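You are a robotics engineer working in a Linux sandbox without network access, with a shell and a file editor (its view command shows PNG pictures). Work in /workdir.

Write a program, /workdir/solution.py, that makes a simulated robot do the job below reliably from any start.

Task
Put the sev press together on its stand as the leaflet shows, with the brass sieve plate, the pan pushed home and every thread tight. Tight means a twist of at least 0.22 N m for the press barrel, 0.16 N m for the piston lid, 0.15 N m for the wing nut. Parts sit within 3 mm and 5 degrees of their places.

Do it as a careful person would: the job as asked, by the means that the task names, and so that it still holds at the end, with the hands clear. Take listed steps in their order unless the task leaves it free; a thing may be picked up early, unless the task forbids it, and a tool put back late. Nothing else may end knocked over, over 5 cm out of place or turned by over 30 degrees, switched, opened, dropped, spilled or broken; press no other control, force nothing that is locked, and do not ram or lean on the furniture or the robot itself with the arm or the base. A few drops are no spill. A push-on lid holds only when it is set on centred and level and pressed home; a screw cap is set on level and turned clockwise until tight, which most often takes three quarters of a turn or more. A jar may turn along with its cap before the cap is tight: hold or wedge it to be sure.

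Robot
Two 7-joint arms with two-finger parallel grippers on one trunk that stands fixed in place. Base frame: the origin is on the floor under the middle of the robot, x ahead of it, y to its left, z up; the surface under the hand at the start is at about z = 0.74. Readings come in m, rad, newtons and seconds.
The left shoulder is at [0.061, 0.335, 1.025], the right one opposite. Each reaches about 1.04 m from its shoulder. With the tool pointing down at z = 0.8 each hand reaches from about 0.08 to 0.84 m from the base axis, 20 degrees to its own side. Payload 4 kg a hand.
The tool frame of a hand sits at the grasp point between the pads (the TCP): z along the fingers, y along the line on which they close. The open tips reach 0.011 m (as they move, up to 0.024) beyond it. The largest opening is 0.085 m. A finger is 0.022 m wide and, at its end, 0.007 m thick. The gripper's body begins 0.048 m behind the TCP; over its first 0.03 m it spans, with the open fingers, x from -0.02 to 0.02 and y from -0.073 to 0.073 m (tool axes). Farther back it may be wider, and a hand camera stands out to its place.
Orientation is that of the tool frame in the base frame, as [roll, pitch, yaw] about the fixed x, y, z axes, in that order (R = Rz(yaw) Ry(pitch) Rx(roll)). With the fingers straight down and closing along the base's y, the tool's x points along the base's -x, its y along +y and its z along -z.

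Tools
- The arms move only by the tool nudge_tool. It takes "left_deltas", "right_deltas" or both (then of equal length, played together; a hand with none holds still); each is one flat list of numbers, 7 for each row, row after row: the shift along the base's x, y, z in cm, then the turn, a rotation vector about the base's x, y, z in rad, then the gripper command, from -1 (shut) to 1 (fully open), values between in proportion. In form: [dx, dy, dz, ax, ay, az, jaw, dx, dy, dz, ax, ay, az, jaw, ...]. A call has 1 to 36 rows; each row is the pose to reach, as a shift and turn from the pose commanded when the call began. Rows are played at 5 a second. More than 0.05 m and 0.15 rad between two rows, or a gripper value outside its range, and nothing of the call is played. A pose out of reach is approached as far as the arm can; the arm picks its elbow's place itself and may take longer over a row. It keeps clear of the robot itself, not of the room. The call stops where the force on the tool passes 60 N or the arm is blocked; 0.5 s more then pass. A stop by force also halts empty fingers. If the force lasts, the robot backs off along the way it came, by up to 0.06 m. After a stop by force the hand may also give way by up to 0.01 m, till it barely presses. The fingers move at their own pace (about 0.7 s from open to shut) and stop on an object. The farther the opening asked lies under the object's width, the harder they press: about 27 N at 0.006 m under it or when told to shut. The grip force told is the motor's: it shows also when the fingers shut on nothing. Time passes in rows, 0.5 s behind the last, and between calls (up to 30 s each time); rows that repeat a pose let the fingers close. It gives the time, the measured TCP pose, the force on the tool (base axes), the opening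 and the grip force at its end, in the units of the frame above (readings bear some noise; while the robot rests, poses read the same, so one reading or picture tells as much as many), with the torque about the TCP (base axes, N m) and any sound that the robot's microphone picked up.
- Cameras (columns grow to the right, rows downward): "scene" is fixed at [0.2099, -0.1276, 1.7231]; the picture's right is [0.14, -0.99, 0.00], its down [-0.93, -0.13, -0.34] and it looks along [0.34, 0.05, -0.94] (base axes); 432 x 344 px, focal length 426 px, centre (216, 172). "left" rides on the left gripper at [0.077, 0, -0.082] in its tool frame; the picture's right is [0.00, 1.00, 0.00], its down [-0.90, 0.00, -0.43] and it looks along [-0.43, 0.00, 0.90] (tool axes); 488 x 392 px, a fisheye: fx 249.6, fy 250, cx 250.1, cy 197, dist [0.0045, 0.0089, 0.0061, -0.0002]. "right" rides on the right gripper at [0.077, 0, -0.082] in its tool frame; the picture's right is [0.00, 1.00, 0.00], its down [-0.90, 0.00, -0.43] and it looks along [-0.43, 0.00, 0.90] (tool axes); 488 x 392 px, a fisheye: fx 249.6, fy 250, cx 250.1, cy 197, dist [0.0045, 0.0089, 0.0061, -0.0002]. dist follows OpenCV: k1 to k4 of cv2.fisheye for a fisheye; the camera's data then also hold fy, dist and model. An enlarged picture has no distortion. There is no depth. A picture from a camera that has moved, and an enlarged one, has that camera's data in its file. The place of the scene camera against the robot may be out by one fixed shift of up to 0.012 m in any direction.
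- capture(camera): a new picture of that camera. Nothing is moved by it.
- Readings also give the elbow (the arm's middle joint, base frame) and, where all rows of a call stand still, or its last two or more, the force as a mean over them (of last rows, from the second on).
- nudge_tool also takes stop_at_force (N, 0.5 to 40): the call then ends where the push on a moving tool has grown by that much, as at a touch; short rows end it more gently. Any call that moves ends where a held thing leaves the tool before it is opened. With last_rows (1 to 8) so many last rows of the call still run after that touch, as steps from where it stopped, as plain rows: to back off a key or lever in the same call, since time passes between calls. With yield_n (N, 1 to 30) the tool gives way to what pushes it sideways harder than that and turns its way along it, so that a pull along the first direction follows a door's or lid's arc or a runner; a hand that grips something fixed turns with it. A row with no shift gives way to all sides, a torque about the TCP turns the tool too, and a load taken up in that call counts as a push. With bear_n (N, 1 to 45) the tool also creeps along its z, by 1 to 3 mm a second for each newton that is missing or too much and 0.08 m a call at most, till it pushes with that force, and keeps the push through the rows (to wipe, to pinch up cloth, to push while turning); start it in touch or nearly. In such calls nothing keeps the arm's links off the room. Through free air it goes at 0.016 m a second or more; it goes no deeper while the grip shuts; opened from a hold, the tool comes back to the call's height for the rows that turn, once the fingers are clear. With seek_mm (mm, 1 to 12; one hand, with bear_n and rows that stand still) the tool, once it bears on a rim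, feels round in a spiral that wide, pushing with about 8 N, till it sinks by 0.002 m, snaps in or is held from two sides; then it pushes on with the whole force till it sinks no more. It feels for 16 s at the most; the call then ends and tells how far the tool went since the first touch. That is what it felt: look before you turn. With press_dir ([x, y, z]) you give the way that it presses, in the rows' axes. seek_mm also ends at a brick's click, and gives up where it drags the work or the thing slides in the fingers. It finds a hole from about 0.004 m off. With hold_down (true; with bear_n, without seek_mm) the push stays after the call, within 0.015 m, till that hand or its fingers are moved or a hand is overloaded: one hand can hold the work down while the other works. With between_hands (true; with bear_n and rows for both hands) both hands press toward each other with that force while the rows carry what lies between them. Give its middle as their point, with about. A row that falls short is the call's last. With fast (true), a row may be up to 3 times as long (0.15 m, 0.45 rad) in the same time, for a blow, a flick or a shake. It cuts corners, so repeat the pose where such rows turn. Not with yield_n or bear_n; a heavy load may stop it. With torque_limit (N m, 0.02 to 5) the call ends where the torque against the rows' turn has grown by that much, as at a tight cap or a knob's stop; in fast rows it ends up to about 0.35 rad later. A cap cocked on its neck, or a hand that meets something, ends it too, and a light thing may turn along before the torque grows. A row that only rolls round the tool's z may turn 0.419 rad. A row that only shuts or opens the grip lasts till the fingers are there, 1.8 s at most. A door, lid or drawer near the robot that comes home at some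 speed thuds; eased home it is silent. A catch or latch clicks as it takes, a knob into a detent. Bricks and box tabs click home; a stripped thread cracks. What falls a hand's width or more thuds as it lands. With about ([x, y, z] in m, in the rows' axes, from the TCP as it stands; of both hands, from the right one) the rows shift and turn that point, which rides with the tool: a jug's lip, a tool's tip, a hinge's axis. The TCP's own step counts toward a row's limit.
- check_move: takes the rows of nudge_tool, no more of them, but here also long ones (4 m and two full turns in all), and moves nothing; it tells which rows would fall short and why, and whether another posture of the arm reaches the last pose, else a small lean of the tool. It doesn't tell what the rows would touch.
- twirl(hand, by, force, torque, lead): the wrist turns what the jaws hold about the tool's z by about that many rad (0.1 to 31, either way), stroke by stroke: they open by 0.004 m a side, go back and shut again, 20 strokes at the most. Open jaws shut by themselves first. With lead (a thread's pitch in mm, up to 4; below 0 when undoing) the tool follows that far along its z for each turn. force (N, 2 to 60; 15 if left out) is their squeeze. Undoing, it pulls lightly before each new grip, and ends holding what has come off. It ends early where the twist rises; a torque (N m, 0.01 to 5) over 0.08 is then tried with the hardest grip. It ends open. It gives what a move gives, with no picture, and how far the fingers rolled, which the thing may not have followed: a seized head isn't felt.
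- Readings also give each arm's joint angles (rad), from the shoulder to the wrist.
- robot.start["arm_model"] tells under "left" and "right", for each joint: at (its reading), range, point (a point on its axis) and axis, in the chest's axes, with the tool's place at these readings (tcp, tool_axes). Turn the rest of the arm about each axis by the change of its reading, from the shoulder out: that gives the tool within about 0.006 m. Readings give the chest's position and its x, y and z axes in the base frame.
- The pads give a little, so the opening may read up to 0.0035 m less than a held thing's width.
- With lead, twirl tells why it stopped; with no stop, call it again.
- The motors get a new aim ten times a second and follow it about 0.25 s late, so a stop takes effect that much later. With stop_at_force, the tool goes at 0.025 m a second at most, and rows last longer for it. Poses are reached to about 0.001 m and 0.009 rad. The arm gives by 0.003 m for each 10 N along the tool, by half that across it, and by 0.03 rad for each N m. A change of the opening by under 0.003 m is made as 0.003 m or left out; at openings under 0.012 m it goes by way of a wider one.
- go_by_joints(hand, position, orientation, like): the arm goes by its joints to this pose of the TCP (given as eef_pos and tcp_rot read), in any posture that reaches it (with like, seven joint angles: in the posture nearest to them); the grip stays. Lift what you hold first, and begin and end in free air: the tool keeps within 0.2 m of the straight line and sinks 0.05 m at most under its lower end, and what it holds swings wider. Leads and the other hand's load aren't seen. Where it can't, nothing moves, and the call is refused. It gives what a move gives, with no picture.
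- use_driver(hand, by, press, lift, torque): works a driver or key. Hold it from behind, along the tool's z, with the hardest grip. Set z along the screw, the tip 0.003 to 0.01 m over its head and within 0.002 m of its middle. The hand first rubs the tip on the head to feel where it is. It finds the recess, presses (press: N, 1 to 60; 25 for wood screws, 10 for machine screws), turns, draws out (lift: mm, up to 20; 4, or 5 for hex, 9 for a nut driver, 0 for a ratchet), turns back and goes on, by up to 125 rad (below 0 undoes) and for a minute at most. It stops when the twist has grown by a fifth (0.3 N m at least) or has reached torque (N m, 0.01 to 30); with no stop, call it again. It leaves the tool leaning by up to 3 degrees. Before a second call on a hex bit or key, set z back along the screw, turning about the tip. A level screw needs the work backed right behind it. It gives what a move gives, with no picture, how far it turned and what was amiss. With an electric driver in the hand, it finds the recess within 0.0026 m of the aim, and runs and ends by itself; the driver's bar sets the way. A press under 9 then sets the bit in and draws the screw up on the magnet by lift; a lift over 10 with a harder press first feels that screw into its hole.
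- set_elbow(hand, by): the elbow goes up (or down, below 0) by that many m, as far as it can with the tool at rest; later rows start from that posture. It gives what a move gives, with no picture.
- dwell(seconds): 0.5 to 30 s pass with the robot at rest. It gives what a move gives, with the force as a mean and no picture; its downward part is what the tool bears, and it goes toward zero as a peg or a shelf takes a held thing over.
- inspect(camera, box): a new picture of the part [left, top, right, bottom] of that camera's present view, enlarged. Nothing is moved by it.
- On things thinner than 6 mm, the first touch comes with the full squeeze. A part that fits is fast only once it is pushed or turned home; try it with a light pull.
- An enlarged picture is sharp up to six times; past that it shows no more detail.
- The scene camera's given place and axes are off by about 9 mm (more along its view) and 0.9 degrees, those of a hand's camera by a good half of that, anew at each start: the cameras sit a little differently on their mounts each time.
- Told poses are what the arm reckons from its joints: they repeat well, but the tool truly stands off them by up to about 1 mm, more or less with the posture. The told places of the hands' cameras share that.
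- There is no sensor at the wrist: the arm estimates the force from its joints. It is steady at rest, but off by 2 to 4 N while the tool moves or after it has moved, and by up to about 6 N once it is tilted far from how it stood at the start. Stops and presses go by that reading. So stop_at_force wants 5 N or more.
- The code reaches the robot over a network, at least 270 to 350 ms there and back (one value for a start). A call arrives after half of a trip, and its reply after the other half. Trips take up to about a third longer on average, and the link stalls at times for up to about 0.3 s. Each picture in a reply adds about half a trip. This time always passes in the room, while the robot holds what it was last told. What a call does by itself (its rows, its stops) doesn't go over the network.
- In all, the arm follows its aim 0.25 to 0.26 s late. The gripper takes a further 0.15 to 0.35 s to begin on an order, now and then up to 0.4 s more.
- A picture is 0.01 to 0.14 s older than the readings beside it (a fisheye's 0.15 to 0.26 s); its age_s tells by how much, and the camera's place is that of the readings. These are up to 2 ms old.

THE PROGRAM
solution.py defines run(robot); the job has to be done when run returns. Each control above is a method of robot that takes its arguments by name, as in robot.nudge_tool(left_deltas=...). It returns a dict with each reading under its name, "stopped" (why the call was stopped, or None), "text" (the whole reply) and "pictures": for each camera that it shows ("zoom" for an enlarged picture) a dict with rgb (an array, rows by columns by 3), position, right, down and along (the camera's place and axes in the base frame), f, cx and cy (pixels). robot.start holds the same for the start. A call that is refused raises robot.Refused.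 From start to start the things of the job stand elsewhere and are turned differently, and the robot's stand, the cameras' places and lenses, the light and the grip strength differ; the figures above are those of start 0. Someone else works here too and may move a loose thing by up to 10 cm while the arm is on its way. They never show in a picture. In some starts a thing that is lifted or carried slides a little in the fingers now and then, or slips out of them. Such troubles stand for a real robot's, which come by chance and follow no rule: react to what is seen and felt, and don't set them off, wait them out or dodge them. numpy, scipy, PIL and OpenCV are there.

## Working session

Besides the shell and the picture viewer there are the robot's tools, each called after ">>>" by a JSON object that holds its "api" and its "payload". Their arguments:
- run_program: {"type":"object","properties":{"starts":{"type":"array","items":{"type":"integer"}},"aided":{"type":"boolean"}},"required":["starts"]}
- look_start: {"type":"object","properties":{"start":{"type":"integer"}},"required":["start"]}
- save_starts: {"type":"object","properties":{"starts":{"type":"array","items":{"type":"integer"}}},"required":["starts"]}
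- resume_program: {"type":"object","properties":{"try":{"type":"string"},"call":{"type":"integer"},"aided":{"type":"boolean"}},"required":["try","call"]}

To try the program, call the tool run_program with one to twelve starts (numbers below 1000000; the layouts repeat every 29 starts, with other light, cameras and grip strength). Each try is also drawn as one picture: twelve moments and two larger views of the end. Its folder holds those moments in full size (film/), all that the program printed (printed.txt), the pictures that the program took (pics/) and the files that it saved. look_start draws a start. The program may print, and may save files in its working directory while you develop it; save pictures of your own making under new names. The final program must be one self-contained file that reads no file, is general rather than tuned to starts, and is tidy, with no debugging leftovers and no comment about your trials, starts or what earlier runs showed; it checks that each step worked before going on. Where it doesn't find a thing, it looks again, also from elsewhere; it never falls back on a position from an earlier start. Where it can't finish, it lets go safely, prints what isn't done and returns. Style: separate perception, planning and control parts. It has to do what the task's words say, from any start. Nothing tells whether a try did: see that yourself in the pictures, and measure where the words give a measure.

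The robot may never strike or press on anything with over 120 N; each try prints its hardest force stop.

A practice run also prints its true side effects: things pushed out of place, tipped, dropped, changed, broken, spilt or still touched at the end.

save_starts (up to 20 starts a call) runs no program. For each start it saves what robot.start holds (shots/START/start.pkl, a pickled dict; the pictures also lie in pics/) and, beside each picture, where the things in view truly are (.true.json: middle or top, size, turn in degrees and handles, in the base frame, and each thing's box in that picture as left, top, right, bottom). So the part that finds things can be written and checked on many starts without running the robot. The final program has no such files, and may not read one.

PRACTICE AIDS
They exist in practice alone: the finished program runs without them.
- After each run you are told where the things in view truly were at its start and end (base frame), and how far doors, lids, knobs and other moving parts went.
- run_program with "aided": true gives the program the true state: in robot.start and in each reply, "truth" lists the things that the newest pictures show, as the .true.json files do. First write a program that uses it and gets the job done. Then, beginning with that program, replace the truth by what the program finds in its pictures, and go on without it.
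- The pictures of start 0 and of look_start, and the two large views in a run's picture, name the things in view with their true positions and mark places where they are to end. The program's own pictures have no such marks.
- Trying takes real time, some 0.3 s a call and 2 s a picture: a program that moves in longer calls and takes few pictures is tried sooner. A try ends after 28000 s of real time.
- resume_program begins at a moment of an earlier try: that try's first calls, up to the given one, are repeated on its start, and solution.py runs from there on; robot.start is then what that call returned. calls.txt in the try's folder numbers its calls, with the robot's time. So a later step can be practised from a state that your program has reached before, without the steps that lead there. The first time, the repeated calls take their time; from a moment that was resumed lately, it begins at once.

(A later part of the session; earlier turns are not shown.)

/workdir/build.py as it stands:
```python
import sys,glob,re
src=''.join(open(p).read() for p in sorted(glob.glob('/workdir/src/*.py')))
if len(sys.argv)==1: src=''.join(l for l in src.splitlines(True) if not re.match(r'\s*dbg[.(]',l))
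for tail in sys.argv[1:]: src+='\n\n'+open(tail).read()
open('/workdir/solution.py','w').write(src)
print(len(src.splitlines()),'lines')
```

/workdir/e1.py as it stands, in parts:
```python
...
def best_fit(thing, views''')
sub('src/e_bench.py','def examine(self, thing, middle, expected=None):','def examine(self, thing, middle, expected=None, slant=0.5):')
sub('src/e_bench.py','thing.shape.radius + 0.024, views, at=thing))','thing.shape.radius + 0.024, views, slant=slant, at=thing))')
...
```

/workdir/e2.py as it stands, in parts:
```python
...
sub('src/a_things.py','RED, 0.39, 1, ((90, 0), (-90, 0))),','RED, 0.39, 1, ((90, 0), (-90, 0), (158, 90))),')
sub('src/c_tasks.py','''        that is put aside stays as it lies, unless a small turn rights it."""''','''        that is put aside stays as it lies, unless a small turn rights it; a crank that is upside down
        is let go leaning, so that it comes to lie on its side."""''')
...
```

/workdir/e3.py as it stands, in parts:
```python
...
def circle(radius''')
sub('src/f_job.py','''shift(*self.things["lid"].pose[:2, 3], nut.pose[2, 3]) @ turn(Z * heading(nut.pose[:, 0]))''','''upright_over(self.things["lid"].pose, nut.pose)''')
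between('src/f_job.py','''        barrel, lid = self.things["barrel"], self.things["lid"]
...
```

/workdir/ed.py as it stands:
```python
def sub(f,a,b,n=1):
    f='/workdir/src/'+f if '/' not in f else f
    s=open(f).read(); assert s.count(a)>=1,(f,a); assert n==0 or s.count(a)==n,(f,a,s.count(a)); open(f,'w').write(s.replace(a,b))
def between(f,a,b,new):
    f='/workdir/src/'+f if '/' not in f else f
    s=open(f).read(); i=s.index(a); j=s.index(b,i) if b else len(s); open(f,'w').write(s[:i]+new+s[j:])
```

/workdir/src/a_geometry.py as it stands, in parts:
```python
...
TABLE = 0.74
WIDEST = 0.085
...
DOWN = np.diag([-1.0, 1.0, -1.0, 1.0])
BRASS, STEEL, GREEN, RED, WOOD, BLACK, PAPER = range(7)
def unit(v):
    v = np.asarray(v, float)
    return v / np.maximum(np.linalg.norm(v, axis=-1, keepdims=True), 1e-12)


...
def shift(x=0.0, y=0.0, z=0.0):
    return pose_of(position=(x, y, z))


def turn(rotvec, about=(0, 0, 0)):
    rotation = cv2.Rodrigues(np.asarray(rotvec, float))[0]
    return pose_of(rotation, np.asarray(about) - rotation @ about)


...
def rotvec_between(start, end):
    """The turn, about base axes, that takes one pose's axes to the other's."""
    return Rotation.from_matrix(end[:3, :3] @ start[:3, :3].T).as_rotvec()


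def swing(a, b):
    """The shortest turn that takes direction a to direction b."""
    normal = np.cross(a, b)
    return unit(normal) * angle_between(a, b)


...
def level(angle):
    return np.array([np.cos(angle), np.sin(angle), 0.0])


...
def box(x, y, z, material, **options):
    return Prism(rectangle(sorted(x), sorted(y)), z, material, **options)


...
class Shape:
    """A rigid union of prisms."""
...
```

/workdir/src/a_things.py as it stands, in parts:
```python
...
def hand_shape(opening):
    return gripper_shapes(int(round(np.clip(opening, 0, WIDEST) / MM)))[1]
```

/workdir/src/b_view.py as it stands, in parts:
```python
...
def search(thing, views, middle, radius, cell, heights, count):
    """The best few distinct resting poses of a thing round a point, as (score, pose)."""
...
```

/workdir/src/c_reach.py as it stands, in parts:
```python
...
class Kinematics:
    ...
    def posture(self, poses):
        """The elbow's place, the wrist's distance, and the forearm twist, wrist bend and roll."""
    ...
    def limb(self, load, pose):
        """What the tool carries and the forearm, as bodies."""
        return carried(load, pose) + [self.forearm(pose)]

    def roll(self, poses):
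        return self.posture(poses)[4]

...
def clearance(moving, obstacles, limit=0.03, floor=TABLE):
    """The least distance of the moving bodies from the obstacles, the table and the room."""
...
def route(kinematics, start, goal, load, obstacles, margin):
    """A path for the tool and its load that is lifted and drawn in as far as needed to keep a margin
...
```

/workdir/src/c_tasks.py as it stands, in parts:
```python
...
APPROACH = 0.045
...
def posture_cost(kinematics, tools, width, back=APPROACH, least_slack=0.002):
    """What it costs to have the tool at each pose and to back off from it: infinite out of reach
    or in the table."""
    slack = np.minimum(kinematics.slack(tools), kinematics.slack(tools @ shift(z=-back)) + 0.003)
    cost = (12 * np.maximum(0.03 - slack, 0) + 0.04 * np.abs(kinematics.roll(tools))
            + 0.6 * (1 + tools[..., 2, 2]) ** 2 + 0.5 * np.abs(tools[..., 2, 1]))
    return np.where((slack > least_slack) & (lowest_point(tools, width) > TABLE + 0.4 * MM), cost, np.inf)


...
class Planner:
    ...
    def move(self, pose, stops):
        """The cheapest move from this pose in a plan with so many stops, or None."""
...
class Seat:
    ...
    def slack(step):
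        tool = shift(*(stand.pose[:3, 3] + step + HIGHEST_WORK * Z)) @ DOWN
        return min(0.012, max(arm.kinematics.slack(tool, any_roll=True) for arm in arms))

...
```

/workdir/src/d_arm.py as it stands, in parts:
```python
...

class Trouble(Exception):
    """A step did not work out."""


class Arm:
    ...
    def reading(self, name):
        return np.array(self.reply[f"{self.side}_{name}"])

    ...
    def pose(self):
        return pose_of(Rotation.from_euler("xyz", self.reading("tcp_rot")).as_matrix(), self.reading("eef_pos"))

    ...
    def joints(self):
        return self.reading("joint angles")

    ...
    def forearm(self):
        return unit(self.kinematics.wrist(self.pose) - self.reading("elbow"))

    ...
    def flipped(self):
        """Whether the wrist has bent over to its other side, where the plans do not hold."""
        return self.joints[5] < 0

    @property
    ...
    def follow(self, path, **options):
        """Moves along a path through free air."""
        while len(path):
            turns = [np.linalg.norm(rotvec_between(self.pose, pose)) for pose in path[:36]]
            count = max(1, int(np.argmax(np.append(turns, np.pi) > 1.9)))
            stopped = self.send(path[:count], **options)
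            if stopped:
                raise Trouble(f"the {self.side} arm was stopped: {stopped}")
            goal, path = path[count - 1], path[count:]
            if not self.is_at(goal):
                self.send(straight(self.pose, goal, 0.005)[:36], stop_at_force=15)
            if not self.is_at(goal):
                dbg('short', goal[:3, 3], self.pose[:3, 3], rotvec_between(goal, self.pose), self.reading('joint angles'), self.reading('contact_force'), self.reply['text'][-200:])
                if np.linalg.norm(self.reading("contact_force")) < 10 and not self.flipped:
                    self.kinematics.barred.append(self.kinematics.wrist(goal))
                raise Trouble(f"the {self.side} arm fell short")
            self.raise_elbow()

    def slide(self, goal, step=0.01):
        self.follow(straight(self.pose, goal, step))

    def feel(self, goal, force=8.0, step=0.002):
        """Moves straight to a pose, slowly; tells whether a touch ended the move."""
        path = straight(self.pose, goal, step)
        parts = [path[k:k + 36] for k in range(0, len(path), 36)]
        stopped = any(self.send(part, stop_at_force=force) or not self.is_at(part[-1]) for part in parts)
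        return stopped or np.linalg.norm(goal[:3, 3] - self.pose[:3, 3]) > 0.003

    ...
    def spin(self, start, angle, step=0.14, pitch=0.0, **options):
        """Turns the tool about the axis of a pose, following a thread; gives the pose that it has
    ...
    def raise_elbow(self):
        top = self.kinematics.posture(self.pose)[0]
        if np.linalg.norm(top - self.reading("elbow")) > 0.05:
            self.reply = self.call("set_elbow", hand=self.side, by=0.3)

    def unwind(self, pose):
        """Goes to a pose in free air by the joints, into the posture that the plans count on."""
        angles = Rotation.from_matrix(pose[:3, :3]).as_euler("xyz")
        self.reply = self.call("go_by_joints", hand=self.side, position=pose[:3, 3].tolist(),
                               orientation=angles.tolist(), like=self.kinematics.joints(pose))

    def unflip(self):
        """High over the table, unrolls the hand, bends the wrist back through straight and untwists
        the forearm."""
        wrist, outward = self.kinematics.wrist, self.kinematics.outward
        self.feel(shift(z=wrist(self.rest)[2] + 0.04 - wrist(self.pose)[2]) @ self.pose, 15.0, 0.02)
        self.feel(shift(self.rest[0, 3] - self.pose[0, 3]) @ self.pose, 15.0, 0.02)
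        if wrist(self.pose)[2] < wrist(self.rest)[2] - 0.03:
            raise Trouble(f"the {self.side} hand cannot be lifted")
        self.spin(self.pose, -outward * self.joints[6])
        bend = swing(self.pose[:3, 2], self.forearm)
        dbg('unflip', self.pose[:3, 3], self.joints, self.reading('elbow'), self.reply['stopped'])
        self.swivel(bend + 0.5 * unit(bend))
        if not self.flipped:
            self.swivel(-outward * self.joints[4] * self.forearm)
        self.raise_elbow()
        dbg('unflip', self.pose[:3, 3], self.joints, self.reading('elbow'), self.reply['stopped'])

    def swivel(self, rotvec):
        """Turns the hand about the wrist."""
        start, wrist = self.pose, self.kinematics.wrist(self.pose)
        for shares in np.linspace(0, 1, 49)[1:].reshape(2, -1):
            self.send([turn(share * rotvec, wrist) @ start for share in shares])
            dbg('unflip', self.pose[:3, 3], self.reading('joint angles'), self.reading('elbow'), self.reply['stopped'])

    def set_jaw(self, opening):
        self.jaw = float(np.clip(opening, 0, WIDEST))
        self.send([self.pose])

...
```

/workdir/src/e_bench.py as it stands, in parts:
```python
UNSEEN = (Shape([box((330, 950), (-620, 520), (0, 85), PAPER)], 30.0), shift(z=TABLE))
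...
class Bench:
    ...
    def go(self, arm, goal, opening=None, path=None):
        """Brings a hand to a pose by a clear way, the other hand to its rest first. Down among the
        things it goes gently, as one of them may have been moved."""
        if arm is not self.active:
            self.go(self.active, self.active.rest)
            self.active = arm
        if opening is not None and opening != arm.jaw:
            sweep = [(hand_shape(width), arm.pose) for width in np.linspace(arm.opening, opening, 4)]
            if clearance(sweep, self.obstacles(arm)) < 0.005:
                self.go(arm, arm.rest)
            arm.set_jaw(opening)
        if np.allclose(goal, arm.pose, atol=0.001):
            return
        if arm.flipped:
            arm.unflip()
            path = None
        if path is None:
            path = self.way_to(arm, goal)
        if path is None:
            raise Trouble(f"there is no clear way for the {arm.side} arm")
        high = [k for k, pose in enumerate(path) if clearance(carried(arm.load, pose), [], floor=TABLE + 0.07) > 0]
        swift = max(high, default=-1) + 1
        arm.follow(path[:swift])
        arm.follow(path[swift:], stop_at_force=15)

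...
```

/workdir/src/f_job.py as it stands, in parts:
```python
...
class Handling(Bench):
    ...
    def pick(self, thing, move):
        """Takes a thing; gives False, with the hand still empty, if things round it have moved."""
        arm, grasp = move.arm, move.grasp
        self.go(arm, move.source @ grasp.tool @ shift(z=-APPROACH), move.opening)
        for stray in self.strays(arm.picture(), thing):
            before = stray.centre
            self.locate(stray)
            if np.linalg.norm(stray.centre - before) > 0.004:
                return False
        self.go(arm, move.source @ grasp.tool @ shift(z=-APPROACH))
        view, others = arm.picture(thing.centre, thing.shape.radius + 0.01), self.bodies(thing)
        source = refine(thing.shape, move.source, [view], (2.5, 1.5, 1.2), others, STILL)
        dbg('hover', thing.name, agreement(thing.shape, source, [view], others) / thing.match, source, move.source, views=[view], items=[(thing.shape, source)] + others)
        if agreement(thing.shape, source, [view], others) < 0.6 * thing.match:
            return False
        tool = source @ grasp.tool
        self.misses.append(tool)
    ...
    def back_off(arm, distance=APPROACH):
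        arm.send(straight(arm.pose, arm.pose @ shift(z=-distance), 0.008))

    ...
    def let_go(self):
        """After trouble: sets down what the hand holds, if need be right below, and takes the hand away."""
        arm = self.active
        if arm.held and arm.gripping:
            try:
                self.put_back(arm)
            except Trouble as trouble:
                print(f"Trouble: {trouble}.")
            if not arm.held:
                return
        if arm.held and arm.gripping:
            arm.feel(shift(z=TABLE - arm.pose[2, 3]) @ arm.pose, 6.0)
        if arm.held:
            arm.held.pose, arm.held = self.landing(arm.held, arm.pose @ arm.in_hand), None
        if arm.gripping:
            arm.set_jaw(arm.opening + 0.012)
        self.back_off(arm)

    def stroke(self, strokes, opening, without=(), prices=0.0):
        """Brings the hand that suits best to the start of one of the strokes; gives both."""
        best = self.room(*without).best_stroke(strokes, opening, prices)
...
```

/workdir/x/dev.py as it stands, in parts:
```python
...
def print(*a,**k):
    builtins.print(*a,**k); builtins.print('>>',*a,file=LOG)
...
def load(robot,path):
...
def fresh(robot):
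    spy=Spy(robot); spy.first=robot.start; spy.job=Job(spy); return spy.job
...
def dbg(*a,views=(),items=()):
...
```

```bash
cd /workdir && cat > e4.py <<'EOF'
from ed import *
sub('d_arm.py','''        """Moves along a path through free air."""
        while len(path):
            turns = [np.linalg.norm(rotvec_between(self.pose, pose)) for pose in path[:36]]
            count = max(1, int(np.argmax(np.append(turns, np.pi) > 1.9)))
''','''        """Moves along a path through free air. Left to itself the elbow swings out to spare the forearm
        a twist, until the wrist bends over; so a twist is made in parts, with the elbow raised after each."""
        while len(path):
            turns = np.array([np.linalg.norm(rotvec_between(self.pose, pose)) for pose in path[:36]])
            twists = self.kinematics.posture([self.pose, *path[:36]])[2]
            count = max(1, int(np.argmax([*(turns > 1.9) | (np.abs(twists[1:] - twists[0]) > TWIST_STEP), True])))
''')
sub('d_arm.py','''class Trouble(Exception):''','''TWIST_STEP = 0.5


class Trouble(Exception):''')
EOF
python e4.py && cat > x/r11.py <<'EOF'
def run(robot):
    global TWIST_STEP
    if robot.start['clock']>1:
        job,_=load(robot,'/workdir/runs/090_start142/98.pkl'); a=job.arms[1]; a.jaw=a.opening
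        def st(t): print(t,a.joints.round(2),np.round(a.kinematics.joints(a.pose),2),a.reading('elbow'),a.pose[:3,3].round(3),a.pose[:3,2].round(2))
        st('now'); a.raise_elbow(); st('raised'); a.raise_elbow(); st('raised')
        a.feel(shift(z=max(0,1.08-a.pose[2,3]))@a.pose,15,.02); st('lifted')
        try: a.unwind(a.rest); st('unwound')
        except Trouble as t: print(t)
        return
    job=fresh(robot)
    for a in job.arms: a.unwind(a.rest)
    seed=int(abs(robot.start['right_eef_pos'][0])*1e4+abs(robot.start['left_eef_pos'][1])*1e4)
    rng=np.random.default_rng(seed); a=job.arms[seed%2]; K=a.kinematics; o=K.outward
    obst=[UNSEEN,(hand_shape(WIDEST),job.arms[1-seed%2].rest),(Shape([box((800,1100),(-300,300),(0,300),PAPER)],30.),shift(z=TABLE))]
    def sample(crit):
        while True:
            az=rng.uniform(-np.pi,np.pi); lean=rng.uniform(.6,1.1) if crit else rng.uniform(0,.2)
            p=shift(rng.uniform(.45,.72),o*rng.uniform(0,.35),rng.uniform(.87,.92) if crit else .93)@turn(level(az)*lean)@turn(Z*rng.uniform(-np.pi,np.pi))@DOWN
            _,_,tw,b,r=K.posture(p)
            if K.slack(p)>.003 and (not crit or b<.65 and abs(tw)>1.3) and clearance(K.limb(a.load,p),obst)>.025: return p
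    n=0
    while n<7:
        s,g=sample(False),sample(True); path=route(K,s,g,a.load,obst,.02)
        if path is None or route(K,a.rest,s,a.load,obst,.02) is None or route(K,g,a.rest,a.load,obst,.02) is None: continue
        n+=1
        for TWIST_STEP in (9,.5):
            try:
                a.follow(route(K,a.rest,s,a.load,obst,.02)); n0=dbg.spy.n; a.follow(path)
                print(n,TWIST_STEP,'calls',dbg.spy.n-n0,'minbend',K.posture(path)[3].min().round(2),'J',a.joints[4:].round(2),'N',np.round(K.joints(g)[4:],2),'FLIP'*bool(a.flipped))
                if not a.flipped: a.follow(route(K,g,a.rest,a.load,obst,.02)); a.flipped and print('FLIP on way back')
            except Trouble as t: print(n,TWIST_STEP,t,a.joints)
            if a.flipped:
                try: a.unflip()
                except Trouble as t: print(t)
                print('  unflipped',a.joints.round(2),np.round(K.joints(a.pose),2))
            try: a.unwind(a.rest)
            except Trouble as t: print(t); return
EOF
python build.py x/dev.py x/r11.py
```

```text
2744 lines
```

>>> {"api": "run_program", "payload": {"starts": [100,101,102,103], "aided": true}}

```text
start 100: the program ran to its end; ended at 632 s after 186 calls; force stops 0; side effects: none; picture: runs/091_start100/film.png
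truly, at the start (base frame, m): press stand middle [0.625, 0.042, 0.777], turned -113.0 degrees; catch pan middle [0.679, 0.331, 0.771], turned -151.0 degrees; lugged cup middle [0.555, 0.331, 0.762], turned -34.0 degrees; brass sieve plate middle [0.605, 0.215, 0.759], turned -87.0 degrees; crank middle [0.572, -0.298, 0.759], turned -3.0 degrees; press barrel middle [0.651, -0.13, 0.787], turned -90.0 degrees; piston lid middle [0.674, -0.218, 0.779], turned -177.0 degrees; wing nut middle [0.473, -0.139, 0.747], turned 151.0 degrees; barrel board middle [0.606, -0.18, 0.748], turned -90.0 degrees; cup and plate board middle [0.612, 0.276, 0.749], turned -87.0 degrees; steel slot plate middle [0.68, 0.219, 0.759], turned -87.0 degrees
truly, at the end (base frame, m): press stand middle [0.625, 0.042, 0.777], turned -113.0 degrees; catch pan middle [0.679, 0.331, 0.771], turned -151.0 degrees; lugged cup middle [0.555, 0.331, 0.762], turned -34.0 degrees; brass sieve plate middle [0.605, 0.215, 0.759], turned -87.0 degrees; crank middle [0.572, -0.298, 0.759], turned -3.0 degrees; press barrel middle [0.651, -0.13, 0.787], turned -90.0 degrees; piston lid middle [0.674, -0.218, 0.779], turned -177.0 degrees; wing nut middle [0.473, -0.139, 0.747], turned 151.0 degrees; cup and plate board middle [0.612, 0.276, 0.749], turned -87.0 degrees; barrel board middle [0.606, -0.18, 0.748], turned -90.0 degrees; steel slot plate middle [0.68, 0.219, 0.759], turned -87.0 degrees
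1 9 calls 2 minbend 0.49 J [ 1.39 -0.47 -0.72] N [-1.78  0.63  2.35] FLIP
  unflipped [ 0.64 -0.33  0.39  1.92  0.02  0.51 -0.13] [ 0.03 -0.28  0.    1.91 -0.48  0.57  0.32]
1 0.5 calls 10 minbend 0.49 J [-0.34 -0.03  1.28] N [-1.78  0.63  2.35] FLIP
  unflipped [-1.04 -0.38 -0.64  1.9   1.35  0.87 -0.42] [ 0.03 -0.28  0.    1.92  1.58  1.34 -0.48]
2 9 calls 3 minbend 0.43 J [-1.84  0.6  -1.93] N [-1.83  0.51 -1.9 ] 
2 0.5 calls 5 minbend 0.43 J [-1.82  0.6  -1.95] N [-1.83  0.51 -1.9 ] 
3 9 calls 4 minbend 0.36 J [-2.04  0.67 -1.36] N [-2.21  0.46 -1.1 ] 
3 0.5 calls 8 minbend 0.36 J [-2.08  0.57 -1.28] N [-2.21  0.46 -1.1 ] 
4 9 calls 6 minbend 0.41 J [-2.43  0.4  -2.05] N [-2.26  0.54 -2.33] 
FLIP on way back
  unflipped [-0.34  0.14 -0.21  1.55 -0.18  0.52  0.17] [-0.15  0.13  0.    1.56 -0.25  0.52  0.23]
4 0.5 calls 8 minbend 0.41 J [-2.4   0.43 -2.1 ] N [-2.26  0.54 -2.33] 
5 9 calls 1 minbend 0.45 J [ 2.11  0.61 -0.48] N [ 2.12  0.55 -0.51] 
5 0.5 calls 5 minbend 0.45 J [ 2.11  0.6  -0.47] N [ 2.12  0.55 -0.51] 
6 9 calls 2 minbend 0.38 J [ 2.21  0.52 -1.6 ] N [ 2.2   0.53 -1.58] 
6 0.5 calls 5 minbend 0.38 J [ 2.21  0.52 -1.59] N [ 2.2   0.53 -1.58] 
7 9 calls 2 minbend 0.4 J [-0.72 -0.21  2.63] N [1.99 0.49 0.08] FLIP
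  unflipped [ 2.85  0.25  2.06  1.76 -0.72 -0.95  0.95] [ 1.14 -0.05  0.    1.74  2.45  1.2  -1.87]
7 0.5 calls 6 minbend 0.4 J [2.01 0.44 0.03] N [1.99 0.49 0.08]

start 101: the program ran to its end; ended at 588 s after 188 calls; force stops 0; side effects: none; picture: runs/091_start101/film.png
truly, at the start (base frame, m): press stand middle [0.675, -0.006, 0.777], turned 120.0 degrees; catch pan middle [0.659, 0.275, 0.771], turned -90.0 degrees; lugged cup middle [0.511, 0.264, 0.762], turned 175.0 degrees; brass sieve plate middle [0.606, 0.16, 0.759], turned -90.0 degrees; crank middle [0.525, -0.239, 0.769], turned -179.0 degrees; press barrel middle [0.642, -0.154, 0.775], turned -78.0 degrees; piston lid middle [0.697, -0.236, 0.779], turned 161.0 degrees; wing nut middle [0.581, -0.345, 0.748], turned 129.0 degrees; cup and plate board middle [0.616, 0.22, 0.749], turned -90.0 degrees; barrel board middle [0.606, -0.23, 0.748], turned -90.0 degrees; steel slot plate middle [0.681, 0.16, 0.759], turned -90.0 degrees
truly, at the end (base frame, m): press stand middle [0.675, -0.006, 0.777], turned 120.0 degrees; catch pan middle [0.659, 0.275, 0.771], turned -90.0 degrees; lugged cup middle [0.511, 0.264, 0.762], turned 175.0 degrees; brass sieve plate middle [0.606, 0.16, 0.759], turned -90.0 degrees; crank middle [0.525, -0.239, 0.769], turned -179.0 degrees; press barrel middle [0.642, -0.154, 0.775], turned -78.0 degrees; piston lid middle [0.697, -0.236, 0.779], turned 161.0 degrees; wing nut middle [0.581, -0.345, 0.748], turned 129.0 degrees; barrel board middle [0.606, -0.23, 0.748], turned -90.0 degrees; cup and plate board middle [0.616, 0.22, 0.749], turned -90.0 degrees
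1 9 calls 2 minbend 0.5 J [-1.48  0.44  2.4 ] N [-1.5   0.51  2.39] 
1 0.5 calls 8 minbend 0.5 J [-1.37  0.28  2.33] N [-1.5   0.51  2.39] 
2 9 calls 2 minbend 0.48 J [ 1.59  0.5  -2.32] N [ 1.62  0.63 -2.29] 
2 0.5 calls 10 minbend 0.48 J [ 1.56  0.52 -2.28] N [ 1.62  0.63 -2.29] 
3 9 calls 2 minbend 0.38 J [ 1.41 -0.23 -2.02] N [-1.7   0.44  1.02] FLIP
  unflipped [ 2.94  0.17  2.74  1.82  0.19  0.56 -0.32] [ 0.4  -0.14  0.    1.81  0.52  0.63 -0.66]
3 0.5 calls 10 minbend 0.38 J [-0.82 -0.04  0.3 ] N [-1.7   0.44  1.02] FLIP
  unflipped [ 0.37 -0.14 -0.04  1.82 -0.59 -0.53  0.04] [ 0.41 -0.14  0.    1.82  2.54  0.54 -3.09]
4 9 calls 2 minbend 0.39 J [-0.6  -0.01 -0.83] N [-1.68  0.44  0.07] FLIP
  unflipped [-0.09 -0.3  -0.02  1.93 -0.68 -0.54 -0.04] [-0.05 -0.3   0.    1.93  2.44  0.55  3.14]
4 0.5 calls 8 minbend 0.39 J [-1.7   0.39  0.11] N [-1.68  0.44  0.07] 
5 9 calls 4 minbend 0.47 J [-0.98 -0.45  0.57] N [ 2.04  0.64 -2.34] FLIP
  unflipped [ 1.78 -0.08  0.56  1.74 -0.18  0.43  0.22] [ 1.18 -0.05  0.    1.73 -0.31  0.44  0.33]
5 0.5 calls 6 minbend 0.47 J [ 2.07  0.58 -2.4 ] N [ 2.04  0.64 -2.34] 
6 9 calls 3 minbend 0.47 J [-1.48  0.44 -0.98] N [-1.56  0.65 -0.98] 
6 0.5 calls 6 minbend 0.47 J [-1.47  0.49 -1.02] N [-1.56  0.65 -0.98] 
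7 9 calls 2 minbend 0.4 J [-0.8  -0.44  2.22] N [ 2.25  0.53 -0.78] FLIP
  unflipped [ 1.01 -0.37  0.14  1.97  1.05 -0.61 -0.1 ] [ 0.77 -0.36  0.    1.96 -2.07  0.71  2.95]
7 0.5 calls 8 minbend 0.4 J [ 2.23  0.55 -0.73] N [ 2.25  0.53 -0.78]

start 102: the program ran to its end; ended at 452 s after 156 calls; force stops 0; side effects: none; picture: runs/091_start102/film.png
truly, at the start (base frame, m): press stand middle [0.579, 0.054, 0.777], turned -91.0 degrees; catch pan middle [0.657, 0.316, 0.771], turned -94.0 degrees; lugged cup middle [0.517, 0.206, 0.762], turned -102.0 degrees; brass sieve plate middle [0.596, 0.205, 0.759], turned -94.0 degrees; crank middle [0.567, -0.191, 0.769], turned 167.0 degrees; press barrel middle [0.59, -0.089, 0.775], turned 43.0 degrees; piston lid middle [0.654, -0.199, 0.779], turned -13.0 degrees; wing nut middle [0.507, -0.264, 0.757], turned -43.0 degrees; cup and plate board middle [0.611, 0.264, 0.749], turned -94.0 degrees; steel slot plate middle [0.671, 0.199, 0.759], turned -94.0 degrees; barrel board middle [0.606, -0.18, 0.748], turned -90.0 degrees; press leaflet middle [0.878, 0.086, 0.873], turned -96.0 degrees
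truly, at the end (base frame, m): press stand middle [0.579, 0.054, 0.777], turned -91.0 degrees; catch pan middle [0.657, 0.316, 0.771], turned -94.0 degrees; lugged cup middle [0.517, 0.206, 0.762], turned -102.0 degrees; brass sieve plate middle [0.596, 0.205, 0.759], turned -94.0 degrees; crank middle [0.567, -0.191, 0.769], turned 167.0 degrees; press barrel middle [0.59, -0.089, 0.775], turned 43.0 degrees; piston lid middle [0.654, -0.199, 0.779], turned -13.0 degrees; wing nut middle [0.507, -0.264, 0.757], turned -43.0 degrees; cup and plate board middle [0.611, 0.264, 0.749], turned -94.0 degrees; barrel board middle [0.606, -0.18, 0.748], turned -90.0 degrees; steel slot plate middle [0.671, 0.199, 0.759], turned -94.0 degrees
1 9 calls 2 minbend 0.44 J [-1.21  0.31  2.22] N [-1.37  0.47  2.29] 
1 0.5 calls 6 minbend 0.44 J [-1.18  0.36  2.18] N [-1.37  0.47  2.29] 
2 9 calls 2 minbend 0.48 J [-1.52  0.52  1.25] N [-1.54  0.56  1.25] 
2 0.5 calls 6 minbend 0.48 J [-1.5   0.46  1.26] N [-1.54  0.56  1.25] 
3 9 calls 2 minbend 0.43 J [ 0.98 -0.42 -1.26] N [-2.05  0.55  1.71] FLIP
  unflipped [-2.08  0.2  -2.5   1.82  0.92 -1.11 -1.09] [ 0.33 -0.18  0.    1.84 -2.3   1.19  1.97]
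3 0.5 calls 10 minbend 0.43 J [-2.1   0.5   1.79] N [-2.05  0.55  1.71] 
4 9 calls 4 minbend 0.56 J [ 1.44  0.42 -1.61] N [ 1.5   0.57 -1.63] 
4 0.5 calls 7 minbend 0.56 J [ 1.41  0.39 -1.59] N [ 1.5   0.57 -1.63] 
5 9 calls 2 minbend 0.55 J [-2.    0.48 -0.78] N [-1.93  0.6  -0.9 ] 
5 0.5 calls 4 minbend 0.55 J [-1.97  0.5  -0.81] N [-1.93  0.6  -0.9 ] 
6 9 calls 2 minbend 0.43 J [-1.81  0.42 -1.45] N [-1.77  0.55 -1.54] 
6 0.5 calls 6 minbend 0.43 J [-1.81  0.43 -1.46] N [-1.77  0.55 -1.54] 
7 9 calls 2 minbend 0.39 J [-0.7  -0.21  2.93] N [1.89 0.62 0.43] FLIP
  unflipped [ 3.05  0.33  2.69  1.92 -0.69 -0.88  1.08] [ 0.72 -0.25  0.    1.9   2.39  1.15 -1.73]
7 0.5 calls 7 minbend 0.39 J [-0.76 -0.21  3.  ] N [1.89 0.62 0.43] FLIP
  unflipped [ 2.94  0.34  2.62  1.9  -0.7  -0.87  1.07] [ 0.73 -0.24  0.    1.89  2.38  1.17 -1.7 ]

start 103: the program ran to its end; ended at 460 s after 154 calls; force stops 0; side effects: none; picture: runs/091_start103/film.png
truly, at the start (base frame, m): press stand middle [0.639, 0.008, 0.777], turned -92.0 degrees; catch pan middle [0.709, 0.275, 0.771], turned -90.0 degrees; lugged cup middle [0.598, 0.26, 0.762], turned -90.0 degrees; brass sieve plate middle [0.656, 0.16, 0.759], turned -90.0 degrees; crank middle [0.518, -0.282, 0.765], turned -27.0 degrees; press barrel middle [0.782, -0.073, 0.765], turned -129.0 degrees; piston lid middle [0.729, -0.285, 0.779], turned 165.0 degrees; wing nut middle [0.611, -0.283, 0.757], turned -73.0 degrees; barrel board middle [0.647, -0.234, 0.748], turned -94.0 degrees; cup and plate board middle [0.666, 0.22, 0.749], turned -90.0 degrees; steel slot plate middle [0.731, 0.16, 0.759], turned -90.0 degrees
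truly, at the end (base frame, m): press stand middle [0.563, 0.003, 0.777], turned -92.0 degrees; catch pan middle [0.709, 0.275, 0.771], turned -90.0 degrees; lugged cup middle [0.598, 0.26, 0.762], turned -90.0 degrees; brass sieve plate middle [0.656, 0.16, 0.759], turned -90.0 degrees; crank middle [0.518, -0.282, 0.765], turned -27.0 degrees; press barrel middle [0.782, -0.073, 0.765], turned -129.0 degrees; piston lid middle [0.729, -0.285, 0.779], turned 165.0 degrees; wing nut middle [0.611, -0.283, 0.757], turned -73.0 degrees; barrel board middle [0.647, -0.234, 0.748], turned -94.0 degrees; cup and plate board middle [0.666, 0.22, 0.749], turned -90.0 degrees
1 9 calls 2 minbend 0.43 J [-1.49  0.36  1.97] N [-1.52  0.43  1.97] 
1 0.5 calls 6 minbend 0.43 J [-1.47  0.31  1.98] N [-1.52  0.43  1.97] 
2 9 calls 3 minbend 0.57 J [-1.41  0.62 -2.44] N [-1.36  0.57 -2.45] 
2 0.5 calls 4 minbend 0.57 J [-1.41  0.61 -2.43] N [-1.36  0.57 -2.45] 
3 9 calls 2 minbend 0.39 J [ 1.32 -0.32 -1.  ] N [-1.77  0.52  2.02] FLIP
  unflipped [-0.06 -0.31  0.14  1.93 -0.48  0.59  0.27] [-0.28 -0.3   0.    1.92 -0.62  0.63  0.39]
3 0.5 calls 7 minbend 0.39 J [-1.79  0.44  2.07] N [-1.77  0.52  2.02] 
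4 9 calls 5 minbend 0.49 J [-1.44  0.49  2.44] N [-1.45  0.5   2.44] 
4 0.5 calls 6 minbend 0.49 J [-1.43  0.48  2.43] N [-1.45  0.5   2.44] 
5 9 calls 3 minbend 0.44 J [1.58 0.56 1.9 ] N [1.52 0.47 1.91] 
5 0.5 calls 5 minbend 0.44 J [1.58 0.55 1.88] N [1.52 0.47 1.91] 
6 9 calls 2 minbend 0.41 J [-0.86 -0.27  0.24] N [ 1.96  0.54 -2.49] FLIP
  unflipped [ 2.83  0.34  2.26  1.82 -0.77 -0.91  0.72] [ 1.03 -0.12  0.    1.79  2.4   1.26 -2.03]
6 0.5 calls 7 minbend 0.41 J [ 2.    0.48 -2.54] N [ 1.96  0.54 -2.49] 
7 9 calls 3 minbend 0.47 J [2.11 0.66 0.65] N [2.16 0.52 0.52] 
7 0.5 calls 7 minbend 0.47 J [2.11 0.62 0.64] N [2.16 0.52 0.52]
```

```bash
cd /workdir && python - <<'EOF'
import re
for s in (100,101,102):
    L=open(f'runs/091_start{s}/joints.txt').read().splitlines()
    def J(l): return [float(x) for x in re.search(r'J \[(.*?)\]',l)[1].split()]
    fl=[k for k in range(1,len(L)) if J(L[k])[5]<0<J(L[k-1])[5]]
    for k in fl:
        if any('set_e' in l for l in L[k-4:k]) and int(L[k].split()[3])<9:
            print(s); print('\n'.join(l[:175] for l in L[k-8:k+3]))
EOF
```

```text
100
17 l nudge 4 J [-0.12  0.61 -0.3   1.61 -0.1   0.61  0.3 ] N [ 0.08  0.58  0.    1.62 -0.4   0.65  0.55] de 0.05 p [0.64 0.21 0.91] z [ 0.3  -0.26 -0.92]
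18 l set_e 0 J [-0.12  0.61 -0.3   1.61 -0.1   0.61  0.3 ] N [ 0.08  0.58  0.    1.62 -0.4   0.65  0.54] de 0.05 p [0.64 0.21 0.91] z [ 0.3  -0.26 -0.92]
19 l nudge 2 J [-0.26  0.66 -0.5   1.71 -0.15  0.38  0.54] N [ 0.06  0.6   0.    1.72 -0.81  0.5   1.08] de 0.09 p [0.65 0.19 0.9 ] z [ 0.39 -0.37 -0.84]
20 l set_e 0 J [-0.21  0.64 -0.41  1.71 -0.3   0.39  0.66] N [ 0.06  0.6   0.    1.72 -0.81  0.5   1.08] de 0.07 p [0.65 0.19 0.9 ] z [ 0.39 -0.37 -0.84]
21 l nudge 1 J [-0.32  0.71 -0.56  1.74 -0.32  0.29  0.8 ] N [ 0.04  0.63  0.    1.75 -1.09  0.5   1.42] de 0.1 p [0.66 0.18 0.89] z [ 0.43 -0.44 -0.79]
22 l set_e 0 J [-0.08  0.64 -0.18  1.75 -0.93  0.42  1.31] N [ 0.04  0.63  0.    1.76 -1.09  0.5   1.42] de 0.04 p [0.66 0.18 0.89] z [ 0.43 -0.44 -0.79]
23 l nudge 1 J [-0.25  0.71 -0.43  1.78 -0.97  0.28  1.5 ] N [ 0.03  0.66  0.    1.79 -1.34  0.5   1.75] de 0.08 p [0.66 0.16 0.89] z [ 0.46 -0.49 -0.74]
24 l set_e 0 J [-0.18  0.69 -0.31  1.78 -1.12  0.35  1.62] N [ 0.03  0.66  0.    1.79 -1.34  0.51  1.75] de 0.06 p [0.66 0.17 0.89] z [ 0.46 -0.49 -0.74]
25 l nudge 2 J [-0.58  1.04 -1.01  1.82 -1.22 -0.09  2.2 ] N [ 0.01  0.74  0.    1.84 -1.78  0.64  2.36] de 0.23 p [0.67 0.14 0.88] z [ 0.52 -0.59 -0.62]
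26 l set_e 0 J [-0.55  1.   -0.93  1.82 -0.34 -0.03  1.28] N [ 0.01  0.74  0.    1.84 -1.78  0.64  2.36] de 0.21 p [0.67 0.14 0.88] z [ 0.52 -0.59 -0.61]
27 l nudge 18 J [-0.43  0.42 -0.71  1.26 -0.37  0.86  0.79] N [ 0.01  0.33  0.    1.28 -0.78  0.98  1.03] de 0.08 p [0.67 0.14 1.22] z [ 0.52 -0.59 -0.61]
101
64 l nudge 6 J [ 0.25  0.53 -0.13  1.67 -0.16  0.57 -1.07] N [ 0.34  0.53  0.    1.67 -0.29  0.58 -0.96] de 0.03 p [0.59 0.09 0.92] z [ 0.29 -0.27 -0.92]
65 l nudge 2 J [ 0.09  0.53 -0.32  1.79 -0.22  0.4  -0.8 ] N [ 0.32  0.5   0.    1.8  -0.61  0.46 -0.48] de 0.05 p [0.57 0.08 0.91] z [ 0.32 -0.37 -0.87]
66 l set_e 0 J [ 0.28  0.5  -0.04  1.8  -0.57  0.45 -0.5 ] N [ 0.32  0.5   0.    1.8  -0.61  0.46 -0.47] de 0.01 p [0.57 0.08 0.91] z [ 0.32 -0.37 -0.87]
67 l nudge 1 J [ 0.13  0.51 -0.24  1.86 -0.58  0.33 -0.36] N [ 0.31  0.49  0.    1.87 -0.85  0.41 -0.13] de 0.04 p [0.57 0.07 0.91] z [ 0.35 -0.42 -0.84]
68 l nudge 1 J [-0.02  0.54 -0.44  1.93 -0.64  0.21 -0.17] N [ 0.3   0.49  0.    1.94 -1.17  0.38  0.28] de 0.07 p [0.56 0.07 0.91] z [ 0.37 -0.47 -0.8 ]
69 l set_e 0 J [ 0.1   0.51 -0.27  1.93 -0.94  0.27  0.09] N [ 0.3   0.49  0.    1.94 -1.17  0.38  0.28] de 0.05 p [0.56 0.07 0.91] z [ 0.37 -0.47 -0.8 ]
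70 l nudge 1 J [-0.1   0.56 -0.54  1.99 -1.03  0.13  0.35] N [ 0.28  0.49  0.    2.   -1.45  0.39  0.67] de 0.09 p [0.56 0.06 0.91] z [ 0.39 -0.51 -0.76]
71 l set_e 0 J [-0.02  0.54 -0.41  1.99 -1.24  0.2   0.53] N [ 0.28  0.49  0.    2.   -1.46  0.39  0.68] de 0.07 p [0.56 0.06 0.91] z [ 0.39 -0.51 -0.76]
72 l nudge 1 J [-0.37  0.73 -0.95  2.04 -1.3  -0.13  0.82] N [ 0.28  0.5   0.    2.06 -1.71  0.44  1.03] de 0.18 p [0.55 0.06 0.91] z [ 0.41 -0.55 -0.72]
73 l set_e 0 J [-0.3   0.68 -0.84  2.04 -0.82 -0.04  0.3 ] N [ 0.28  0.5   0.    2.06 -1.7   0.44  1.01] de 0.15 p [0.55 0.06 0.91] z [ 0.41 -0.55 -0.73]
74 l nudge 14 J [-0.    0.17 -0.33  1.51 -0.48  0.88 -0.39] N [ 0.28  0.15  0.    1.52 -0.56  0.91 -0.33] de 0.02 p [0.55 0.06 1.18] z [ 0.41 -0.55 -0.72]
101
103 l nudge 8 J [ 0.11  0.13  0.29  1.67 -0.03  1.34  0.18] N [-0.13  0.14  0.    1.66  0.01  1.34  0.13] de 0.01 p [0.42 0.38 1.06] z [-0.    0.01 -1.  ]
104 l go_by 0 J [-0.08  0.14  0.06  1.67 -0.    1.34  0.14] N [-0.13  0.14  0.    1.67  0.01  1.34  0.13] de 0.0 p [0.42 0.38 1.06] z [-0.    0.01 -1.  ]
105 l nudge 17 J [-0.17  0.48 -0.35  1.58  0.15  1.15  1.62] N [ 0.06  0.45  0.    1.59 -0.02  1.14  1.77] de 0.05 p [0.51 0.3  0.95] z [-0.05 -0.01 -1.  ]
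106 l set_e 0 J [-0.17  0.48 -0.35  1.58  0.15  1.15  1.61] N [ 0.06  0.45  0.    1.59 -0.02  1.14  1.77] de 0.05 p [0.51 0.3  0.95] z [-0.05 -0.01 -1.  ]
107 l nudge 3 J [-0.19  0.56 -0.42  1.54  0.21  1.14  1.87] N [ 0.08  0.52  0.    1.56 -0.03  1.12  2.07] de 0.07 p [0.52 0.28 0.93] z [-0.05 -0.02 -1.  ]
108 l set_e 0 J [-0.07  0.53 -0.24  1.55  0.1   1.12  1.96] N [ 0.08  0.52  0.    1.56 -0.03  1.12  2.07] de 0.04 p [0.52 0.28 0.93] z [-0.05 -0.02 -1.  ]
109 l nudge 20 J [ 1.22  0.45  0.76  1.9   0.57  0.24 -0.64] N [ 0.67  0.38  0.    1.89  1.24  0.49 -1.21] de 0.09 p [0.6  0.08 1.  ] z [ 0.73 -0.02 -0.68]
110 l set_e 0 J [ 1.14  0.42  0.64  1.9   0.77  0.27 -0.83] N [ 0.68  0.38  0.    1.88  1.23  0.49 -1.2 ] de 0.07 p [0.6  0.08 1.  ] z [ 0.73 -0.01 -0.68]
111 l nudge 6 J [ 1.44  0.98  1.11  2.03  0.57 -0.26 -1.24] N [ 0.75  0.68  0.    2.01  2.05  0.65 -2.35] de 0.24 p [0.6  0.05 0.88] z [ 0.81 -0.01 -0.59]
112 l set_e 0 J [ 1.01  0.7   0.37  2.02 -0.98 -0.45  0.57] N [ 0.75  0.68  0.    2.    2.05  0.65 -2.35] de 0.06 p [0.6  0.05 0.88] z [ 0.8  -0.01 -0.59]
113 l nudge 18 J [ 0.94  0.21  0.24  1.45 -2.44 -0.83  2.42] N [ 0.75  0.21  0.    1.44  0.78  0.86 -0.77] de 0.01 p [0.6  0.05 1.23] z [ 0.8  -0.02 -0.59]
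102
137 l nudge 24 J [ 2.22  0.65  2.45  1.92 -0.3  -0.52  0.22] N [ 0.72 -0.25  0.    1.9   2.39  1.15 -1.73] de 0.3 p [0.45 0.24 1.6 ] z [0.76 0.16 0.63]
138 l set_e 0 J [ 3.05  0.33  2.69  1.92 -0.69 -0.88  1.08] N [ 0.72 -0.25  0.    1.9   2.39  1.15 -1.73] de 0.12 p [0.45 0.24 1.6 ] z [0.76 0.16 0.63]
139 l go_by 0 J [-0.08  0.13  0.07  1.67 -0.    1.34  0.15] N [-0.13  0.14  0.    1.67  0.01  1.34  0.13] de 0.0 p [0.42 0.38 1.06] z [ 0.    0.01 -1.  ]
140 l nudge 14 J [ 0.03  0.64 -0.36  1.4   0.08  1.01  1.1 ] N [ 0.25  0.6   0.    1.41 -0.18  1.02  1.29] de 0.06 p [0.59 0.15 0.93] z [ 0.07 -0.18 -0.98]
141 l set_e 0 J [ 0.16  0.61 -0.14  1.41 -0.09  1.01  1.22] N [ 0.25  0.6   0.    1.41 -0.18  1.02  1.29] de 0.02 p [0.59 0.15 0.93] z [ 0.07 -0.18 -0.98]
142 l nudge 6 J [ 0.26  0.46 -0.08  1.81  0.27  0.57  1.41] N [0.32 0.46 0.   1.81 0.21 0.57 1.46] de 0.02 p [0.57 0.2  0.91] z [ 0.33  0.01 -0.94]
143 l nudge 3 J [0.46 0.42 0.13 2.   0.61 0.37 1.3 ] N [0.37 0.43 0.   1.99 0.73 0.4  1.18] de 0.01 p [0.56 0.22 0.9 ] z [ 0.46  0.1  -0.88]
144 l nudge 2 J [0.69 0.44 0.39 2.1  0.84 0.26 1.2 ] N [0.4  0.43 0.   2.09 1.16 0.4  0.91] de 0.05 p [0.55 0.24 0.89] z [ 0.52  0.17 -0.84]
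145 l nudge 2 J [ 1.1   0.6   0.92  2.22  1.12 -0.02  1.  ] N [0.44 0.46 0.   2.2  1.64 0.47 0.57] de 0.15 p [0.54 0.26 0.88] z [ 0.59  0.22 -0.77]
146 l set_e 0 J [ 1.1   0.6   0.93  2.22  1.12 -0.02  1.  ] N [0.44 0.46 0.   2.2  1.64 0.47 0.56] de 0.15 p [0.54 0.26 0.88] z [ 0.59  0.22 -0.77]
147 l nudge 2 J [ 1.3   0.86  1.26  2.31  1.04 -0.28  1.14] N [0.48 0.5  0.   2.28 1.86 0.61 0.45] de 0.25 p [0.54 0.28 0.88] z [ 0.64  0.29 -0.71]
```

```bash
cd /workdir && python - <<'EOF'
import re,glob,numpy as np
D=[]
for f in glob.glob('runs/090*/joints.txt'):
    for l in open(f):
        J=np.array(re.search(r'J \[(.*?)\]',l)[1].split(),float); N=np.array(re.search(r'N \[(.*?)\]',l)[1].split(),float)
        D.append((np.abs(J-N).max(),l))
D.sort(reverse=True)
for d,l in D[:6]: print(round(d,2),l[:170].rstrip())
EOF
cat > e5.py <<'EOF'
from ed import *
sub('d_arm.py','''        """Whether the wrist has bent over to its other side, where the plans do not hold."""
        return self.joints[5] < 0
''','''        """Whether the wrist has bent over to its other side."""
        return self.joints[5] < 0

    @property
    def astray(self):
        """Whether the arm has left the posture that the plans count on."""
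        return self.flipped or np.abs(self.joints - self.kinematics.joints(self.pose)).max() > 1.6
''')
sub('d_arm.py',"< 10 and not self.flipped:","< 10 and not self.astray:")
sub('d_arm.py','''            self.raise_elbow()

    def slide(''','''            self.raise_elbow()
            if self.flipped:
                raise Trouble(f"the {self.side} wrist has bent over")

    def slide(''')
between('d_arm.py','    def unflip(self):','    def swivel(','''    def recover(self):
        """Lifts the hand high over the table and brings the arm back into its usual posture."""
        wrist = self.kinematics.wrist
        self.feel(shift(z=wrist(self.rest)[2] + 0.04 - wrist(self.pose)[2]) @ self.pose, 15.0, 0.02)
        self.feel(shift(self.rest[0, 3] - self.pose[0, 3]) @ self.pose, 15.0, 0.02)
        if wrist(self.pose)[2] < wrist(self.rest)[2] - 0.03:
            raise Trouble(f"the {self.side} hand cannot be lifted")
        dbg('unflip', self.pose[:3, 3], self.joints, self.reading('elbow'), self.reply['stopped'])
        try:
            self.unwind(shift(z=0.05) @ self.rest)
        except Trouble:
            self.unflip()
            self.unwind(shift(z=0.05) @ self.rest)
        dbg('unflip done', self.pose[:3, 3], self.joints, self.reading('elbow'), self.reply['stopped'])

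    def unflip(self):
        """Unrolls the hand, bends the wrist back through straight and untwists the forearm."""
        outward = self.kinematics.outward
        self.spin(self.pose, -outward * self.joints[6])
        if self.flipped:
            bend = swing(self.pose[:3, 2], self.forearm)
            self.swivel(bend + 0.5 * unit(bend))
        if not self.flipped:
            self.swivel(-outward * self.joints[4] * self.forearm)
        self.raise_elbow()

''')
sub('e_bench.py','''        if arm.flipped:
            arm.unflip()
''','''        if arm.astray:
            arm.recover()
''')
sub('c_tasks.py','''    cost = (12 * np.maximum(0.03 - slack, 0) + 0.04 * np.abs(kinematics.roll(tools))
''','''    twist, bend, roll = np.abs(kinematics.posture(tools)[2:])
    near_flip = np.maximum(twist - 1.1, 0) * np.clip((0.85 - bend) / 0.3, 0, 1)
    cost = (12 * np.maximum(0.03 - slack, 0) + 0.04 * roll + 0.6 * near_flip
''')
sub('f_job.py','''        arm, grasp = move.arm, move.grasp
        self.go(arm, move.source @ grasp.tool @ shift(z=-APPROACH), move.opening)
''','''        arm, grasp = move.arm, move.grasp
        try:
            self.go(arm, move.source @ grasp.tool @ shift(z=-APPROACH), move.opening)
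        except Trouble:
            self.misses.append(move.source @ grasp.tool)
            raise
''')
EOF
python e5.py; grep -n "def look" -A24 src/e_bench.py | head -5
```

```text
1.17 298 r nudge 10 J [-0.71  1.01 -0.75  1.65 -0.43  0.09  1.03] N [-0.28  0.85  0.    1.67 -1.6   0.57  1.87] de 0.16 p [ 0.74 -0.35  0.84] z [ 0.63  0.38 -0.68]
0.87 223 r nudge 15 J [-0.38  1.02 -0.64  1.25  0.03  0.56  0.5 ] N [-0.07  0.91  0.    1.27 -0.84  0.7   1.06] de 0.12 p [ 0.78 -0.23  0.86] z [ 0.41  0.45 -0.79]
0.81 344 l nudge 17 J [ 1.5   1.25  0.81  1.19  0.07  1.35 -1.83] N [ 1.14  1.13  0.    1.17  0.72  1.54 -2.28] de 0.14 p [ 0.44 -0.01  0.81] z [ 0.4   0.71 -0.58]
0.71 74 r nudge 15 J [ 0.6   0.5   0.71  1.88 -0.42  0.9  -1.  ] N [ 0.1   0.44  0.    1.87 -0.01  0.84 -1.41] de 0.09 p [ 0.47 -0.29  0.88] z [-0.  0. -1.]
0.64 234 r nudge 12 J [-0.51  0.92 -0.64  1.66 -0.68  0.39  1.41] N [-0.12  0.8   0.    1.68 -1.31  0.75  1.82] de 0.14 p [ 0.67 -0.2   0.86] z [ 0.39  0.61 -0.69]
0.59 75 r set_e 0 J [ 0.52  0.48  0.59  1.88 -0.35  0.88 -1.07] N [ 0.1   0.44  0.    1.87 -0.    0.84 -1.41] de 0.08 p [ 0.47 -0.29  0.88] z [-0.  0. -1.]
76:    def look(self, point, radius, views=(), arms=None, distance=0.23, slant=0.5, roll=None, at=None):
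77-        """An enlarged view of a point, from another side than the given views, unhidden if it can be."""
78-        options = []
79-        for arm in arms or self.arms:
80-            eyes = [view.eye for view in views]
```

```bash
cd /workdir && cat > e6.py <<'EOF'
from ed import *
sub('f_job.py','''            arm.set_jaw(arm.opening + 0.012)
        self.back_off(arm)
''','''            arm.set_jaw(arm.opening + 0.012)
        self.back_off(arm)
        if arm.astray:
            arm.recover()
''')
between('/workdir/x/r11.py',"        st('now');","    job=fresh(robot)","""        st('now'); print(a.astray); a.recover(); st('recovered')
        return
""")
between('/workdir/x/r11.py',"        for TWIST_STEP in","","""        TWIST_STEP=9
        try:
            a.follow(route(K,a.rest,s,a.load,obst,.02)); a.follow(path); a.follow(route(K,g,a.rest,a.load,obst,.02))
        except Trouble as t: print(n,t,a.joints.round(2))
        if a.astray:
            n0=dbg.spy.n
            try: a.recover()
            except Trouble as t: print(t); return
            print('  recovered',dbg.spy.n-n0,a.joints.round(2),a.astray)
        a.unwind(a.rest)
""")
sub('/workdir/x/r11.py','n<7','n<12')
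EOF
python e6.py && python build.py x/dev.py x/r11.py
```

```text
2763 lines
```

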